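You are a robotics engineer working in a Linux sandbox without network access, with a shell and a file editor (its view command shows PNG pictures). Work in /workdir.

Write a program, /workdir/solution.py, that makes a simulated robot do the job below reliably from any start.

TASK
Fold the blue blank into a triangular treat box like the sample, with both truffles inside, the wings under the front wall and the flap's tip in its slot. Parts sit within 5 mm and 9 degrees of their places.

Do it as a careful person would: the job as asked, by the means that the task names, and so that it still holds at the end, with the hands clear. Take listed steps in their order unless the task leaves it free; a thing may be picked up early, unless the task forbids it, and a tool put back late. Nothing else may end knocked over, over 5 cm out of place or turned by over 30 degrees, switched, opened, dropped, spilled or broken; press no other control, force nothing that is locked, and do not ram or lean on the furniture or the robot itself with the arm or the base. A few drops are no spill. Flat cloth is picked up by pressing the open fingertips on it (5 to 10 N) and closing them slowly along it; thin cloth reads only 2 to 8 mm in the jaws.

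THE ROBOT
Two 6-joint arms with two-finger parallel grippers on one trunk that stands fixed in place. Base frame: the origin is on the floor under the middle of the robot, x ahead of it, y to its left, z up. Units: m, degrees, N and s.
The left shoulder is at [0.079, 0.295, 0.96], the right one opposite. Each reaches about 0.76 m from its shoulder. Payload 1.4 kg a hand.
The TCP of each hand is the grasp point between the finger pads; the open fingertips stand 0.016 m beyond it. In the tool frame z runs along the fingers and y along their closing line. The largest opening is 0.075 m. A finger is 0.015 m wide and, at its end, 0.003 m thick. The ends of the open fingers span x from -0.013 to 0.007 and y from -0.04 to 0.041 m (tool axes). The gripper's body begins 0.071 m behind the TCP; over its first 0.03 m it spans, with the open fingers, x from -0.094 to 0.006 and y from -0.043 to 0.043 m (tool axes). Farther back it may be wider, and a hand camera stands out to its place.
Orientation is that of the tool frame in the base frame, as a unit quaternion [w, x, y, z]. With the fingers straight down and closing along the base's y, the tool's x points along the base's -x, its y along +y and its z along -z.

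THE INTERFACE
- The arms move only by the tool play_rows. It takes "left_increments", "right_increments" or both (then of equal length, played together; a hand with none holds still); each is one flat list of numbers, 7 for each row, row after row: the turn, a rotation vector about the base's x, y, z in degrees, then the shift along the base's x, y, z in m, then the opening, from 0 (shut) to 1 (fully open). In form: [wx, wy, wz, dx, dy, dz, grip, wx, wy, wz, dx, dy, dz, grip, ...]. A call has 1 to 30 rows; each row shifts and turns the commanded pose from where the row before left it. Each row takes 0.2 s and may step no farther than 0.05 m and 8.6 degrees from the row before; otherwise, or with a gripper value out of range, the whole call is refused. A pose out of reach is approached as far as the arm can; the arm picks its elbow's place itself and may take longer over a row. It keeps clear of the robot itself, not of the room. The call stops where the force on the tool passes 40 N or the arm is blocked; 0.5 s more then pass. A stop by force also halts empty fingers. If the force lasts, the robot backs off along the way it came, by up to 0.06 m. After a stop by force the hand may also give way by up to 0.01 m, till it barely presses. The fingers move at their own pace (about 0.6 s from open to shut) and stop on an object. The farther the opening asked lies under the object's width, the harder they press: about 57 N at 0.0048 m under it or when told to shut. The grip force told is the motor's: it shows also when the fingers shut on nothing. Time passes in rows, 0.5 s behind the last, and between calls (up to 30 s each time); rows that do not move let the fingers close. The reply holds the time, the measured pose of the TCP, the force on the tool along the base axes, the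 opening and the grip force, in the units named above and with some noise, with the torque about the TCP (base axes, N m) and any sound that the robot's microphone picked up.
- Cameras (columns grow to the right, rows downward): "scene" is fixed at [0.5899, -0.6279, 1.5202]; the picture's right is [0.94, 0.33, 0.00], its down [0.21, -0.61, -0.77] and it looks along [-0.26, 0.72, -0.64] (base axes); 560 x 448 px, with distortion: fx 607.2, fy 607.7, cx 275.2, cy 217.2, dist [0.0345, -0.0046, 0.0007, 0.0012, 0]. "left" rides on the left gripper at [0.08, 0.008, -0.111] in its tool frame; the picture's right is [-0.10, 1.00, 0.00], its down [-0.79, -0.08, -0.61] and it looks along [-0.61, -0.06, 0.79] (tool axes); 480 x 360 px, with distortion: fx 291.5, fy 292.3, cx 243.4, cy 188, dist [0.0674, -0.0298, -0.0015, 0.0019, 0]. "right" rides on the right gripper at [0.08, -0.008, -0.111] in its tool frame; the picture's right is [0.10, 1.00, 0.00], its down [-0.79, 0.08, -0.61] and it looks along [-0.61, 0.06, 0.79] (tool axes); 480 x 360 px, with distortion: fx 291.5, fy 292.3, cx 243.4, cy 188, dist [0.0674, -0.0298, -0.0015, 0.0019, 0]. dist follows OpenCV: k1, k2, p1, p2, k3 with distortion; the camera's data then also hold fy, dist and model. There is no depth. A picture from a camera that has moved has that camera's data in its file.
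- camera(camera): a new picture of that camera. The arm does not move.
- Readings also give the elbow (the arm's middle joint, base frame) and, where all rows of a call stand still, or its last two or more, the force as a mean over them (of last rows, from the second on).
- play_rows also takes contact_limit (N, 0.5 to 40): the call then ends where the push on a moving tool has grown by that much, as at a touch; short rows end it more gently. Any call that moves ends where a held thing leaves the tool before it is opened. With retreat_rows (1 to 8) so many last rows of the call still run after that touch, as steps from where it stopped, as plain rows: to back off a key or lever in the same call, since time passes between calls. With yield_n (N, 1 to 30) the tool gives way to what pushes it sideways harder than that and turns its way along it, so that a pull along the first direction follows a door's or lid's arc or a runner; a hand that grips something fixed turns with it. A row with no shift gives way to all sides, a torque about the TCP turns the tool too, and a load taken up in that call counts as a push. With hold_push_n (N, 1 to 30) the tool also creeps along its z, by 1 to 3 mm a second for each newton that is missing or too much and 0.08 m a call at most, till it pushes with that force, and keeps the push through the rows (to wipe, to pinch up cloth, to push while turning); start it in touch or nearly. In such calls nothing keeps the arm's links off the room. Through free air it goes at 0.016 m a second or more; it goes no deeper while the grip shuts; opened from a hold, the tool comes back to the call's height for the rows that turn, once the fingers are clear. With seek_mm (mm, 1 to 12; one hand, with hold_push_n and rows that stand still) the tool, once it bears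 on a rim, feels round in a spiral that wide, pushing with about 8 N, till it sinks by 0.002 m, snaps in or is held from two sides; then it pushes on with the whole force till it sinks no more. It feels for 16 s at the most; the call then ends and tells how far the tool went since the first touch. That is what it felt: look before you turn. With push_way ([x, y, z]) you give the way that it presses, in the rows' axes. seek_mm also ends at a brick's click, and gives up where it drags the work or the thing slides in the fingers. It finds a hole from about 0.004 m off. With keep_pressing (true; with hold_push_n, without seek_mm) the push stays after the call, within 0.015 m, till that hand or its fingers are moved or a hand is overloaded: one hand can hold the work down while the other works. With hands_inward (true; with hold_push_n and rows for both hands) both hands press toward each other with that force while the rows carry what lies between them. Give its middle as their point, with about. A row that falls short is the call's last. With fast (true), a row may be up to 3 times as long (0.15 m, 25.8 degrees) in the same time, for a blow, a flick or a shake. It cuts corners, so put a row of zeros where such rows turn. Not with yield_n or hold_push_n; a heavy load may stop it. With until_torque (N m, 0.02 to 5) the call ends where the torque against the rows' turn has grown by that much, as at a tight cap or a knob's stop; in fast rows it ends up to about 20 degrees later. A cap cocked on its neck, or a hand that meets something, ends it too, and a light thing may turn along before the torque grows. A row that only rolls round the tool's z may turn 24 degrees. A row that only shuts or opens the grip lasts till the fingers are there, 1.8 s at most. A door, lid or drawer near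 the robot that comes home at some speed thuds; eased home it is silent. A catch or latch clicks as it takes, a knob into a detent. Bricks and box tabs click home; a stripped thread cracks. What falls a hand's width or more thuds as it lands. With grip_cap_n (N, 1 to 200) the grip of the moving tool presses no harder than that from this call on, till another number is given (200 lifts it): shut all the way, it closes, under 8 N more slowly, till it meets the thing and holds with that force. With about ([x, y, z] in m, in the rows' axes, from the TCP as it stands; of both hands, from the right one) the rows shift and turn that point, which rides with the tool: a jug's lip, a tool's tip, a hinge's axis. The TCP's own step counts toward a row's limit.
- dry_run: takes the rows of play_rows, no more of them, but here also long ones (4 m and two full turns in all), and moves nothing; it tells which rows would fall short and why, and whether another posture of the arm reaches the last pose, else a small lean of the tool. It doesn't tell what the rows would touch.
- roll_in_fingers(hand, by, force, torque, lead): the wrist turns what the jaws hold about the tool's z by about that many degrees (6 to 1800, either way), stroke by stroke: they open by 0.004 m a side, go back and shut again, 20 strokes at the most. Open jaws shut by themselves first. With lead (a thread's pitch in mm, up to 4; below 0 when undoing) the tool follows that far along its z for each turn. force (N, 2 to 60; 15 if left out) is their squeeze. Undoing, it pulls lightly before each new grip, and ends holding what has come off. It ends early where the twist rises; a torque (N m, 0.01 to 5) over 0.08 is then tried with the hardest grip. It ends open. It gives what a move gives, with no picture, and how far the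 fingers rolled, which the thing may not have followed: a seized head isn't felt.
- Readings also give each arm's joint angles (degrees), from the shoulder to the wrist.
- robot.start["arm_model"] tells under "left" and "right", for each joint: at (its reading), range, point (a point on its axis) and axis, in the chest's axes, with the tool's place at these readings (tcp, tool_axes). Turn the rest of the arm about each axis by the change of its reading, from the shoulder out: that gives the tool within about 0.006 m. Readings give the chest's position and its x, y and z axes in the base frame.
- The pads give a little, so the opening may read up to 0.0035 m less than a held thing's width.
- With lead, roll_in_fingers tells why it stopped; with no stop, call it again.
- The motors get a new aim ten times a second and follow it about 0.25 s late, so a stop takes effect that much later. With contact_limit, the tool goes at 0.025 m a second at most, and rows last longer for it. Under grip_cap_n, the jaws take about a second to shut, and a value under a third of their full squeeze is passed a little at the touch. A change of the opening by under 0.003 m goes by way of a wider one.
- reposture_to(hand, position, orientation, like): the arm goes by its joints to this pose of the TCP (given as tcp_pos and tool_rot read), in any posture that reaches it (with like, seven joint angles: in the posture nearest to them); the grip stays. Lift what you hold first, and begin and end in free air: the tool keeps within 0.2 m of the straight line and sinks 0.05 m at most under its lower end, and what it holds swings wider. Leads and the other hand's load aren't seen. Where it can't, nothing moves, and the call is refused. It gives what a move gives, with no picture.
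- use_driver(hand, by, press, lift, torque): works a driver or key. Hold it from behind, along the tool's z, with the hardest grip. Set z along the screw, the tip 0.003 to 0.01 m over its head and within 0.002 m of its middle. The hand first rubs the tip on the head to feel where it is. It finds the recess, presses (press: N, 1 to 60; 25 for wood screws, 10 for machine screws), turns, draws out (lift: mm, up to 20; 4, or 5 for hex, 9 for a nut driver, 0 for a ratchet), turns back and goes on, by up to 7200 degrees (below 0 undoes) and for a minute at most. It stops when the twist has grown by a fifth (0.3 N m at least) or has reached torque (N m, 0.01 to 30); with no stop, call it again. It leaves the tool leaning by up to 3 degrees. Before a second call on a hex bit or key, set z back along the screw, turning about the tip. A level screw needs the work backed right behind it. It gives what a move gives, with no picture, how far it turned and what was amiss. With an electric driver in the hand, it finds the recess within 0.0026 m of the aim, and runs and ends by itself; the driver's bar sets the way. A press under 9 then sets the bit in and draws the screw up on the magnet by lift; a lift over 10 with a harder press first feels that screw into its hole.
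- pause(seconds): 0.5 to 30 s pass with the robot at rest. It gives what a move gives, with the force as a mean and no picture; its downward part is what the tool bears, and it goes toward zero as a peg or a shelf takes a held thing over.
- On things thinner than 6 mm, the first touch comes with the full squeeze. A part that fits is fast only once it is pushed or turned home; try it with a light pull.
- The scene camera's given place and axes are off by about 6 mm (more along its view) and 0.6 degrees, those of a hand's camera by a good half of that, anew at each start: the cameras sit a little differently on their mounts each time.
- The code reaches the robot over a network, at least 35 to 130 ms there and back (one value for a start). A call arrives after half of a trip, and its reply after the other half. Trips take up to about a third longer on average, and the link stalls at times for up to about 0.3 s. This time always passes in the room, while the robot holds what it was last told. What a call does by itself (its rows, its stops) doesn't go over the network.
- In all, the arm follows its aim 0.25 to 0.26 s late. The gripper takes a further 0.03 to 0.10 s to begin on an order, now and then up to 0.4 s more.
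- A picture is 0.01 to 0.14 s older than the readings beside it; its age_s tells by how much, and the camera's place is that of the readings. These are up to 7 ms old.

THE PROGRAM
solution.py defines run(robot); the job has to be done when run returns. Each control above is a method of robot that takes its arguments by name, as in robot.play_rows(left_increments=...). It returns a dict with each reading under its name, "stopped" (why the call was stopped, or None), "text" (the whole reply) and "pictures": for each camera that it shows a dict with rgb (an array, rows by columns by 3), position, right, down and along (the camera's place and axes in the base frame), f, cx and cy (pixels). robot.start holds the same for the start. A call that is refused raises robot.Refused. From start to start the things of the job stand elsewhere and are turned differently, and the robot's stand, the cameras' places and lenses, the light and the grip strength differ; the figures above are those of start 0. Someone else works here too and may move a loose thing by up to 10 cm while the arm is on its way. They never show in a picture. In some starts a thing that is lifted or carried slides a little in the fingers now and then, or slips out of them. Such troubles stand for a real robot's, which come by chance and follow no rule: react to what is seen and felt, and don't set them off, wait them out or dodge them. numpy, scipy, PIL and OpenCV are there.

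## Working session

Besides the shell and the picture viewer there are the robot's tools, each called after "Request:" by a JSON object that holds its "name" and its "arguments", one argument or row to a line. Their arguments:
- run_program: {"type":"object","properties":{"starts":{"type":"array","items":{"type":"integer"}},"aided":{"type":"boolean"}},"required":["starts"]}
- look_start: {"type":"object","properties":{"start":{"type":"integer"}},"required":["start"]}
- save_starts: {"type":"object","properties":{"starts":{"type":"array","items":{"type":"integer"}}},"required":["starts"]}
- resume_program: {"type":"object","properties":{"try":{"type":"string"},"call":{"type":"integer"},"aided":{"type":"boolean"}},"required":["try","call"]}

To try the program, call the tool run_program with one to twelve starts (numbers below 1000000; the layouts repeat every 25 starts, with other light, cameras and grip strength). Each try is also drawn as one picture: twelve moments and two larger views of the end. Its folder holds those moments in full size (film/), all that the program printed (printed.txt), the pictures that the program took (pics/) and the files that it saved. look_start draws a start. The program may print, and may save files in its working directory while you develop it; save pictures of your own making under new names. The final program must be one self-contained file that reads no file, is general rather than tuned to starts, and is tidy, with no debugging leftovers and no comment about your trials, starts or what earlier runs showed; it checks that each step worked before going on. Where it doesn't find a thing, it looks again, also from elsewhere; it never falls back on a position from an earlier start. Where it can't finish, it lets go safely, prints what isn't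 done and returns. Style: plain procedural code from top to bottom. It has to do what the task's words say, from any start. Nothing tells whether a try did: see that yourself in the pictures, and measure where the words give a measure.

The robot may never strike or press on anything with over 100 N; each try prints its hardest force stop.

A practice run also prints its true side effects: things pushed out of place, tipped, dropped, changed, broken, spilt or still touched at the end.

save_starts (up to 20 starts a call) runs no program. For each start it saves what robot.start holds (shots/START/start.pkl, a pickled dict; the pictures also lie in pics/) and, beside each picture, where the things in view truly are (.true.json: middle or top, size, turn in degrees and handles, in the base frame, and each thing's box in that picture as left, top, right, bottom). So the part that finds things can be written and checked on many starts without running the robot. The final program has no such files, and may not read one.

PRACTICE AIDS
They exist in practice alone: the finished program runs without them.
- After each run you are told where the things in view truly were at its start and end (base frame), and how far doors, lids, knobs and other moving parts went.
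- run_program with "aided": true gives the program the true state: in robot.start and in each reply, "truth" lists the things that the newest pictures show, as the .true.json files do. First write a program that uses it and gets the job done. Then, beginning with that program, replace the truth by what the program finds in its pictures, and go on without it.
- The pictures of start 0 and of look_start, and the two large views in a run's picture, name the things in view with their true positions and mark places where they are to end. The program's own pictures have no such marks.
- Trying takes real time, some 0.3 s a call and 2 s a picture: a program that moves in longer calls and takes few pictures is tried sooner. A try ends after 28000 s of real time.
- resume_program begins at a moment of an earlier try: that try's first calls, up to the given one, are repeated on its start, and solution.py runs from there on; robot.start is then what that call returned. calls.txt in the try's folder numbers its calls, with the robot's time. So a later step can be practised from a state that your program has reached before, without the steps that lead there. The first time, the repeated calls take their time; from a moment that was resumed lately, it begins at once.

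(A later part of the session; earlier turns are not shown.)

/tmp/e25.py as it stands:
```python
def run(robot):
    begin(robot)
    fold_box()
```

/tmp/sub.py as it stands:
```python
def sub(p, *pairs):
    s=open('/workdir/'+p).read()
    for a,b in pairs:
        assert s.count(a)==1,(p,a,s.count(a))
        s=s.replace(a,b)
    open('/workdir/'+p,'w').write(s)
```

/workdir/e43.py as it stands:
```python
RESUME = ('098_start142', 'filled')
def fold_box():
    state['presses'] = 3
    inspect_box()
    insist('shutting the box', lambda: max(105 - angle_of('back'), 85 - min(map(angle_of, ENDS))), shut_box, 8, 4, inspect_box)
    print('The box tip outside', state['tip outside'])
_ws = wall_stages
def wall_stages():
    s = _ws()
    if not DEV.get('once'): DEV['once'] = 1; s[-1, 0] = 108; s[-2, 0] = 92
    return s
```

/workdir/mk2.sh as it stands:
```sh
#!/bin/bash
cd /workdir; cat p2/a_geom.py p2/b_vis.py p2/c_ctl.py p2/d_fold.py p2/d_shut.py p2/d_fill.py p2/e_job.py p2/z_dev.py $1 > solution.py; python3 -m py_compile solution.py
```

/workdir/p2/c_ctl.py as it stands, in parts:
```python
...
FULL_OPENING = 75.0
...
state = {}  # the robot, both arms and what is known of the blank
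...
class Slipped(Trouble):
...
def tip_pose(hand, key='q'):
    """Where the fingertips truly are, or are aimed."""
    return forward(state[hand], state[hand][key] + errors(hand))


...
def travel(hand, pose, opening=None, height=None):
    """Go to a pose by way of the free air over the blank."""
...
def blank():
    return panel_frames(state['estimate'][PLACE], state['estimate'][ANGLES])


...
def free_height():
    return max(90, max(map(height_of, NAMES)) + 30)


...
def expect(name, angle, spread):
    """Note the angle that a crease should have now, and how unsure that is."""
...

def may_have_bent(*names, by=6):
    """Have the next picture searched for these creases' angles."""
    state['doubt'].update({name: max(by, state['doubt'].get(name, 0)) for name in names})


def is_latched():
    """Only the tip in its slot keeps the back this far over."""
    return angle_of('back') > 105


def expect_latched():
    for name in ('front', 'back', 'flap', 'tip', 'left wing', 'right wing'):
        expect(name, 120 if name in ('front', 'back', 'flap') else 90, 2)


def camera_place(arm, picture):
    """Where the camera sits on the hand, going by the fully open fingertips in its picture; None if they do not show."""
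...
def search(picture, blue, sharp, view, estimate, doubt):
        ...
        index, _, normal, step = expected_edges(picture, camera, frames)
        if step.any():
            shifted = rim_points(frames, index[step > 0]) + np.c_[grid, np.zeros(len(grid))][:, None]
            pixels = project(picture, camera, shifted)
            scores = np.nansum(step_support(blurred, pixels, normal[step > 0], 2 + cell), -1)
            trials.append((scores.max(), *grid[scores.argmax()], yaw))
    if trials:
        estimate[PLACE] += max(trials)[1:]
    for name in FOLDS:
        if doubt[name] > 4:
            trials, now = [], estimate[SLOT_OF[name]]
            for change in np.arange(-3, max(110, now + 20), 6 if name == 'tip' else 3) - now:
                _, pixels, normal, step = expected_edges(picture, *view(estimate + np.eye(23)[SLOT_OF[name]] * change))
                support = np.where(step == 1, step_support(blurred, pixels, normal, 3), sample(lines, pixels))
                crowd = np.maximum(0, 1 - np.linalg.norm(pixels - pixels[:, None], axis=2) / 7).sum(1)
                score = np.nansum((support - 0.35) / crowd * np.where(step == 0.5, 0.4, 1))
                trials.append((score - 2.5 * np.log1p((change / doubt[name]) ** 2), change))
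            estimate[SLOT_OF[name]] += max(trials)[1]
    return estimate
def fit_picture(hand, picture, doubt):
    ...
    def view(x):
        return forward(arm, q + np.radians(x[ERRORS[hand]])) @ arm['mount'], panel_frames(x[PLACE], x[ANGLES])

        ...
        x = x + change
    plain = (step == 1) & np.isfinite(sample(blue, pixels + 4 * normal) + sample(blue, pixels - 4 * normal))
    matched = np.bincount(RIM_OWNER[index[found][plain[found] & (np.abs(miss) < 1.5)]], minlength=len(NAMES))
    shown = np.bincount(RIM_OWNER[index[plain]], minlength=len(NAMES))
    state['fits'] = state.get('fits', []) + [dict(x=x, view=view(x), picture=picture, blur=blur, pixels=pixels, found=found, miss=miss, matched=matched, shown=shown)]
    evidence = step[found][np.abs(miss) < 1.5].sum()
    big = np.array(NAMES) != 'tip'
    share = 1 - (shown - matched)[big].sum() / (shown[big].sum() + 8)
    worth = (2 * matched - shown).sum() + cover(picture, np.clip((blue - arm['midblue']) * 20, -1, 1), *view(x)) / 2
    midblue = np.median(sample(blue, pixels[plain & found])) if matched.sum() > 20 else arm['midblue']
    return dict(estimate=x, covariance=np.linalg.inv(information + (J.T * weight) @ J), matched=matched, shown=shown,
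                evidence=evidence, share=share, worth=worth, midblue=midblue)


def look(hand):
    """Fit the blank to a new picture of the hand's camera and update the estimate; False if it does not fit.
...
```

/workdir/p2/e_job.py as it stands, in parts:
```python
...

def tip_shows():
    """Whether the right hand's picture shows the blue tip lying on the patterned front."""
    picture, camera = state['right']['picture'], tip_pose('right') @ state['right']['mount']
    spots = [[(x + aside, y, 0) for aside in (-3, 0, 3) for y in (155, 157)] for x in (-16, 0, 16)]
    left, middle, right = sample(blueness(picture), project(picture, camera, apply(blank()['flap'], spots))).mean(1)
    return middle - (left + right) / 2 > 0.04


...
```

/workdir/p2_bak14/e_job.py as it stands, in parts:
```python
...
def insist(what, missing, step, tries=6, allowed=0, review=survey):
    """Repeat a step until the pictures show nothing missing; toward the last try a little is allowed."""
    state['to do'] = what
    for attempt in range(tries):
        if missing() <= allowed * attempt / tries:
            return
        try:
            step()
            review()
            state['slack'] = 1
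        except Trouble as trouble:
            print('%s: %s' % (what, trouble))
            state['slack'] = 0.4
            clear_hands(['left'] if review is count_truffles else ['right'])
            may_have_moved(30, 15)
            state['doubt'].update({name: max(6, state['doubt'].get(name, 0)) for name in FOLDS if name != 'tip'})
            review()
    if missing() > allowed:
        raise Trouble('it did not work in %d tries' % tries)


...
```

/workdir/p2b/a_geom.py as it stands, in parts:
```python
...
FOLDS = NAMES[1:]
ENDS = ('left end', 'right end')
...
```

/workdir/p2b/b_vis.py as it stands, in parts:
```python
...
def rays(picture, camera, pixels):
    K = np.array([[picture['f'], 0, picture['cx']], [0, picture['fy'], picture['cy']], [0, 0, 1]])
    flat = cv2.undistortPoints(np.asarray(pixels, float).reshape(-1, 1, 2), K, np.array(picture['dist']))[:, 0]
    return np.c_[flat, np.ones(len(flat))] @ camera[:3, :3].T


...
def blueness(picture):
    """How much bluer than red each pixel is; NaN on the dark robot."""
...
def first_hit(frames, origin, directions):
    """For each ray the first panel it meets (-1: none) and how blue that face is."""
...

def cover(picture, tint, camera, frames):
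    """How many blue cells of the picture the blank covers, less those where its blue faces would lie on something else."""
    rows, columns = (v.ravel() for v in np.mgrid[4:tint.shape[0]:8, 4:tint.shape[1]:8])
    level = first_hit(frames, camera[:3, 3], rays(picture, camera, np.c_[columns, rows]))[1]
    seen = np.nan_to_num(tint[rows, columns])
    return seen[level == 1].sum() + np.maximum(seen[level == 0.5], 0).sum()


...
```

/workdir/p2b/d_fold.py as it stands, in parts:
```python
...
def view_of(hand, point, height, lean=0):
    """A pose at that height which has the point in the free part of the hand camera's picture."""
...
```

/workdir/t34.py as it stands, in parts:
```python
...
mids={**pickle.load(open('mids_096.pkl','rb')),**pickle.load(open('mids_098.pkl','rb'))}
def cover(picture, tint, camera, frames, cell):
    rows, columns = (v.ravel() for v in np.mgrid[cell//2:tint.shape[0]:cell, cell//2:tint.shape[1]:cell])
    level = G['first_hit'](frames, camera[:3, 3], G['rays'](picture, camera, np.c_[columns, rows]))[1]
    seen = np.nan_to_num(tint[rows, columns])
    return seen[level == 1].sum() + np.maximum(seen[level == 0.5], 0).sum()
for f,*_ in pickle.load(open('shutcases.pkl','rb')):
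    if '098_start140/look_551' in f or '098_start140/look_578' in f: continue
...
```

```bash
cd /workdir && cp -r p2 p2_bak18 && python3 - <<'EOF'
from sub import sub
sub('p2/b_vis.py',('''def cover(picture, tint, camera, frames):
    """How many blue cells of the picture the blank covers, less those where its blue faces would lie on something else."""
    rows, columns = (v.ravel() for v in np.mgrid[4:tint.shape[0]:8, 4:tint.shape[1]:8])
    level = first_hit(frames, camera[:3, 3], rays(picture, camera, np.c_[columns, rows]))[1]
    seen = np.nan_to_num(tint[rows, columns])
''','''def cover(picture, tint, camera, frames, cell):
    """How many blue cells (tint over 0) the blank covers, less those where its blue faces would lie on something else."""
    rows, columns = (v.ravel() for v in np.mgrid[cell // 2:tint.shape[0]:cell, cell // 2:tint.shape[1]:cell])
    level = first_hit(frames, camera[:3, 3], rays(picture, camera, np.c_[columns, rows]))[1]
    seen = np.nan_to_num(np.clip(tint[rows, columns] * 20, -1, 1))
'''))
sub('p2/c_ctl.py',("cover(picture, np.clip((blue - arm['midblue']) * 20, -1, 1), *view(x)) / 2","cover(picture, blue - arm['midblue'], *view(x), 8) / 2"),
('''def may_have_bent(*names, by=6):''','''def may_have_bent(*names):'''),
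("max(by, state['doubt'].get(name, 0))","max(6, state['doubt'].get(name, 0))"),
('''    for name in ('front', 'back', 'flap', 'tip', 'left wing', 'right wing'):
        expect(name, 120 if name in ('front', 'back', 'flap') else 90, 2)
''','''    for name in FOLDS:
        expect(name, 120 if name in ('front', 'back', 'flap') else 92, 2)
'''))
sub('p2/e_job.py',('''        expect_latched()
        for name in ENDS:
            expect(name, 92, 10)
    travel('right', view_of('right', blank()['base'][:3, 3], free_height()), FULL_OPENING)
    look('right')
''','''        expect_latched()
    travel('right', view_of('right', blank()['base'][:3, 3], free_height()), FULL_OPENING)
    look('right')
    if is_latched() and an_end_shows():
        look('right')
'''),
('''def tip_shows():''','''def an_end_shows():
    """Whether the right hand's picture shows a blue sliver beside the shut box; notes the ends' angles that explain it."""
    picture, camera = state['right']['picture'], tip_pose('right') @ state['right']['mount']
    tint = blueness(picture) - state['right']['midblue']
    for name in ENDS:
        trials = []
        for angle in range(60, 93, 2):
            expect(name, angle, 2)
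            trials.append((cover(picture, tint, camera, blank(), 3), angle))
        angle = max(trials)[1]
        expect(name, angle, 6 if angle < 90 else 2)
    return min(map(angle_of, ENDS)) < 90


def tip_shows():'''))
EOF
grep -n "by=" p2/*.py; cat p2/z_dev.py | head -100; ./mk2.sh e43.py
```

```text
# ---------------------------------------------------------------- DEV
import pickle
np.set_printoptions(precision=1, suppress=True, linewidth=200)
DEV = dict(calls=0, truth={}, n=0)
import builtins
def print(*a):
    with open('log.txt', 'a') as f: builtins.print(*a, file=f)
    if str(a[0]).startswith(('The box', 'While')): builtins.print(*a)
class Spy:
    def __init__(s, robot): s.robot = robot; s.start = robot.start; s.Refused = getattr(robot, 'Refused', Exception); s.note(robot.start)
    def note(s, r):
        k = 0
        for t in r.get('truth') or []:
            n = t['name'].replace('blue box blank ', '')
            if 'truffle' in n and 'dish' not in n: n += str(k); k += 1
            DEV['truth'][n] = t
        if r.get('pictures'): DEV['pic'] = r['pictures']
        if 'left_tcp_pos' in r: DEV['last'] = {k: v for k, v in r.items() if k not in ('pictures', 'truth')}
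    def __getattr__(s, name):
        def f(**k):
            r = getattr(s.robot, name)(**k); DEV['calls'] += 1; s.note(r)
            t = r.get('text', '')
            with open('forces.txt', 'a') as o:
                for h in HANDS:
                    if h + '_increments' in k: builtins.print(DEV['calls'], h[0], 'F', np.array(r[h + '_ft_force']), 'q', np.array(r[h + '_joint angles'])[JOINTS], 'p', np.array(r[h + '_tcp_pos']) * 1000, 'w', r[h + '_width'], (r.get('stopped') or '')[:40], file=o)
            if r.get('stopped'): print('   STOP', DEV['calls'], r['stopped'][:70], r['left_width'], r['left_gripper_force'])
            for w in ('out of reach', 'click', 'thud', 'slid', 'slip'):
                if w in t: print('   !!', DEV['calls'], [l for l in t.split('\n') if w in l][0][:160])
            return r
        return f
def tr():
    T = DEV['truth']
    if 'blue box blank' not in T: return ''
    b = T['blue box blank']
    return 'T %.0f %.0f %.0f %s' % (*np.array(b['centre'][:2]) * 1000, b['yaw'], 't%.0f ' % b['tilt'] if b['tilt'] > .9 else '') + angles_line(T)
def angles_line(T):
    old = DEV.setdefault('shown', {}); new = {n: T[n]['now'] for n in FOLDS if n in T and abs(T[n]['now'] - old.get(n, 0)) > 1.2}; old.update(new)
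    return ' '.join('%s=%.0f' % (short(n), a) for n, a in new.items())
def short(n): return n.replace('left ', 'L').replace('right ', 'R')
def where(h, name=None): return (inv(crease(name) if name else blank()['base']) @ tip_pose(h))[:3, 3]
def st(tag, h='left', cam=None, name=None):
    if cam: state['robot'].camera(camera=cam)
    print(' ', tag, DEV['calls'], 'w %.1f f %.1f' % (state[h]['width'], state[h]['squeeze']), 'F', np.array(DEV['last'][h + '_ft_force']), 'tip', where(h, name), tr() if cam else '')
_look = look
def draw_fit(f):
    im = cv2.resize(f['picture']['rgb'][..., ::-1], None, fx=2, fy=2, interpolation=cv2.INTER_CUBIC); cam, fr = f['view']
    for n in NAMES: cv2.polylines(im, [np.round((project(f['picture'], cam, apply(fr[n], OUTLINE[n])) + .5) * 2 * 8 - 4).astype(np.int32)], True, (0, 255, 255), 1, cv2.LINE_AA, 3)
    good = np.zeros(len(f['pixels']), bool); good[f['found']] = np.abs(f['miss']) < 1.5
    for p, g in zip(f['pixels'], good): cv2.circle(im, tuple(np.round((p + .5) * 2).astype(int).tolist()), 2, (0, 200, 0) if g else (0, 0, 255), -1)
    return im
def errs():
    T = DEV['truth']
    return ' '.join('%s%+.0f' % (short(n), angle_of(n) - T[n]['now']) for n in FOLDS if n in T and abs(angle_of(n) - T[n]['now']) > (9 if n == 'tip' or 'wing' in n else 3.5))
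def look(hand):
    import copy, gzip
    old = where(hand); state.pop('fits', None); before = copy.deepcopy({k: v for k, v in state.items() if k != 'robot'})
    ok = _look(hand); fits = state.pop('fits', [])
    f = ([f for f in fits if f['x'] is state['estimate']] or fits or [None])[-1]
    print('L' + hand[0], DEV['calls'], ok, '%d/%d b%.1f' % (f['matched'].sum(), f['shown'].sum(), f['blur']) if f else '', 'x2' * (len(fits) > 1), 'j', where(hand) - old, np.round(state['estimate'][PLACE]).astype(int),
          tr() or ' '.join('%s=%.0f' % (short(n), angle_of(n)) for n in FOLDS if abs(angle_of(n)) > 1.5), 'ERR ' + errs() if errs() else '')
    if f: cv2.imwrite('fit_%03d.jpg' % DEV['calls'], draw_fit(f))
    pickle.dump((hand, before, DEV['pic'], DEV['truth']), gzip.open('look_%03d.pkl' % DEV['calls'], 'wb', 1))
    return ok
def checkpoint(name):
    print('CHECKPOINT', name, DEV['calls']); pickle.dump(({k: v for k, v in state.items() if k != 'robot'}, DEV), open('ck_%s.pkl' % name, 'wb'))
def begin(robot, resume=None):
    if resume:
        import glob
        a, b = pickle.load(open(glob.glob('/workdir/runs/%s*/ck_%s.pkl' % resume)[0], 'rb')); state.update(a); DEV.update(b); state['robot'] = Spy(robot); [state[h].setdefault('press', 0) for h in HANDS]
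    else: _set_up(Spy(robot))
_set_up = set_up
def set_up(robot): begin(robot, RESUME)
RESUME = None
def bootstrap(robot, number, inside=2):
    class Start:
        start = {**pickle.load(open('/workdir/shots/%d/start.pkl' % number, 'rb')), **robot.start}
        Refused = robot.Refused
        def __getattr__(s, n): return getattr(robot, n)
    _set_up(Spy(Start())); r = state['robot']
    for c in ('left', 'right', 'scene'): r.camera(camera=c)
    T = DEV['truth']; b = T['blue box blank']
    state['estimate'][PLACE] = (*np.array(b['centre'][:2]) * 1000, b['yaw'])
    state['estimate'][ANGLES] = [T[n]['now'] if n in T else 90 for n in FOLDS]
    state['home'] = state['estimate'][PLACE][:2].copy(); state['closing place'] = np.array([*state['home'], -26])
    state['left']['empty squeeze'] = 45; state['inside'] = [np.zeros(3)] * inside
    for h in HANDS[::-1]: calibrate_camera(h)
    for h in HANDS: get_bearings(h); park(h)

def probe(tag, name, h='left'):
    keep = {k: (state[k].copy()) for k in ('estimate', 'covariance', 'doubt')}
    rd = inv(crease(name)) @ tip_pose(h)
    state['covariance'] = state['covariance'] + np.diag([0, 0, 0, 1.5, 1, 1] * 2 + [1, 1, .3] + [0] * 8) ** 2
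    ok = _look(h); state.pop('fits', None)
    T = inv(crease(name)) @ tip_pose(h); w = state[h]['width']
    def d(T):
        y = T[:3, 1] * np.sign(T[0, 1]); a, b = T[:3, 3] + y * w / 2, T[:3, 3] - y * w / 2
        return 'A %.1f %.1f B %.1f %.1f lean %.1f' % (a[0], a[2], b[0], b[2], np.degrees(np.arctan2(y[2], y[0])))
    print(' ', tag, DEV['calls'], ok, 'w %.1f f %.1f' % (w, state[h]['squeeze']), 'F', crease(name)[:3, :3].T @ np.array(DEV['last'][h + '_ft_force']),
          'Ty %.2f' % (crease(name)[:3, 1] @ np.array(DEV['last'][h + '_torque'])), '| read', d(rd), '| cam', d(T), 'dq', (state['estimate'] - keep['estimate'])[ERRORS[h]], 'ang %.0f' % DEV['truth'].get(name, {}).get('now', -1))
    state.update(keep)
```

Request:
{"name": "resume_program", "arguments": {
  "try": "098_start142",
  "call": 452,
  "aided": true
}}

```text
start 142: the program ran to its end; ended at 977 s after 119 calls; force stops 0; side effects: none; picture: runs/102_start142/film.png
truly, at the start (base frame, m): blue box blank middle [0.421, 0.11, 0.751], turned 6.0 degrees; gold truffle middle [0.416, -0.143, 0.764], turned -86.0 degrees; gold truffle middle [0.423, -0.214, 0.764], turned -85.0 degrees; blue box blank left wing middle [0.342, 0.076, 0.751], turned to 0.0 degrees (shut 90.0, open 0.0); blue box blank left end middle [0.352, 0.104, 0.751], turned to 0.0 degrees (shut 90.0, open 0.0); blue box blank front middle [0.428, 0.042, 0.751], turned to 0.0 degrees (shut 120.0, open 0.0); blue box blank back middle [0.414, 0.181, 0.751], turned to 0.0 degrees (shut 120.0, open 0.0); blue box blank flap middle [0.408, 0.234, 0.751], turned to 0.0 degrees (shut 120.0, open 0.0); blue box blank right end middle [0.49, 0.118, 0.751], turned to 0.0 degrees (shut 90.0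, open 0.0); blue box blank right wing middle [0.506, 0.093, 0.751], turned to 0.0 degrees (shut 90.0, open 0.0); blue box blank tip middle [0.405, 0.265, 0.751], turned to 0.0 degrees (shut 90.0, open 0.0); ruler middle [0.42, -0.58, 0.751], turned -10.0 degrees; finished sample box middle [0.474, 0.365, 0.782], turned -92.0 degrees; truffle dish middle [0.42, -0.185, 0.754], turned -85.0 degrees; base of the mint box middle [0.673, 0.093, 0.774], turned to -0.0 degrees (shut 0.0, open 19.0); right side of the mint box middle [0.677, 0.058, 0.766], turned to 0.0 degrees (shut 0.0, open 19.0)
truly, at the end (base frame, m): blue box blank middle [0.426, 0.126, 0.751], turned -29.0 degrees; finished sample box middle [0.474, 0.365, 0.782], turned -92.0 degrees; ruler middle [0.42, -0.58, 0.751], turned -10.0 degrees; truffle dish middle [0.42, -0.185, 0.754], turned -85.0 degrees; blue box blank left end middle [0.384, 0.15, 0.77], turned to 94.6 degrees (shut 90.0, open 0.0); blue box blank back middle [0.434, 0.141, 0.782], turned to 120.5 degrees (shut 120.0, open 0.0); blue box blank flap middle [0.421, 0.117, 0.798], turned to 119.1 degrees (shut 120.0, open 0.0); long blue card offcut middle [0.611, 0.371, 0.75], its own corners [[0.585, 0.423, 0.75], [0.61, 0.332, 0.75], [0.636, 0.356, 0.75], [0.636, 0.356, 0.75]], 100% lying open; blue box blank front middle [0.418, 0.11, 0.78], turned to 119.5 degrees (shut 120.0, open 0.0); blue box blank tip middle [0.414, 0.104, 0.771], turned to 6.4 degrees (shut 90.0, open 0.0); blue box blank right end middle [0.47, 0.103, 0.77], turned to 92.9 degrees (shut 90.0, open 0.0); kitchen scale tare button middle [0.604, -0.615, 0.769], slid to -0.0 (shut 0.0, open 0.002); kitchen scale middle [0.69, -0.56, 0.759], turned -90.0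 degrees
truly, parts that move: blue box blank left wing turns from 90 (shut) to 0 (open) degrees: 0 at the start, 0 to 90.7 on the way, 86.3 at the end; blue box blank left end turns from 90 (shut) to 0 (open) degrees: 0 at the start, 0 to 101.7 on the way, 94.6 at the end; blue box blank front turns from 120 (shut) to 0 (open) degrees: 0 at the start, 0 to 120.5 on the way, 119.5 at the end; blue box blank back turns from 120 (shut) to 0 (open) degrees: 0 at the start, 0 to 124.4 on the way, 120.5 at the end; blue box blank flap turns from 120 (shut) to 0 (open) degrees: 0 at the start, -1.2 to 119.2 on the way, 119.1 at the end; blue box blank right end turns from 90 (shut) to 0 (open) degrees: 0 at the start, 0 to 101.4 on the way, 92.9 at the end; blue box blank right wing turns from 90 (shut) to 0 (open) degrees: 0 at the start, 0 to 93.5 on the way, 87.2 at the end; blue box blank tip turns from 90 (shut) to 0 (open) degrees: 0 at the start, 0 to 94.8 on the way, 6.4 at the end
The box tip outside True
The box is shut with both truffles inside.
```

```bash
cd /workdir && ./mk2.sh e25.py && cp -r p2 p2_bak19
```

```text
(no output)
```

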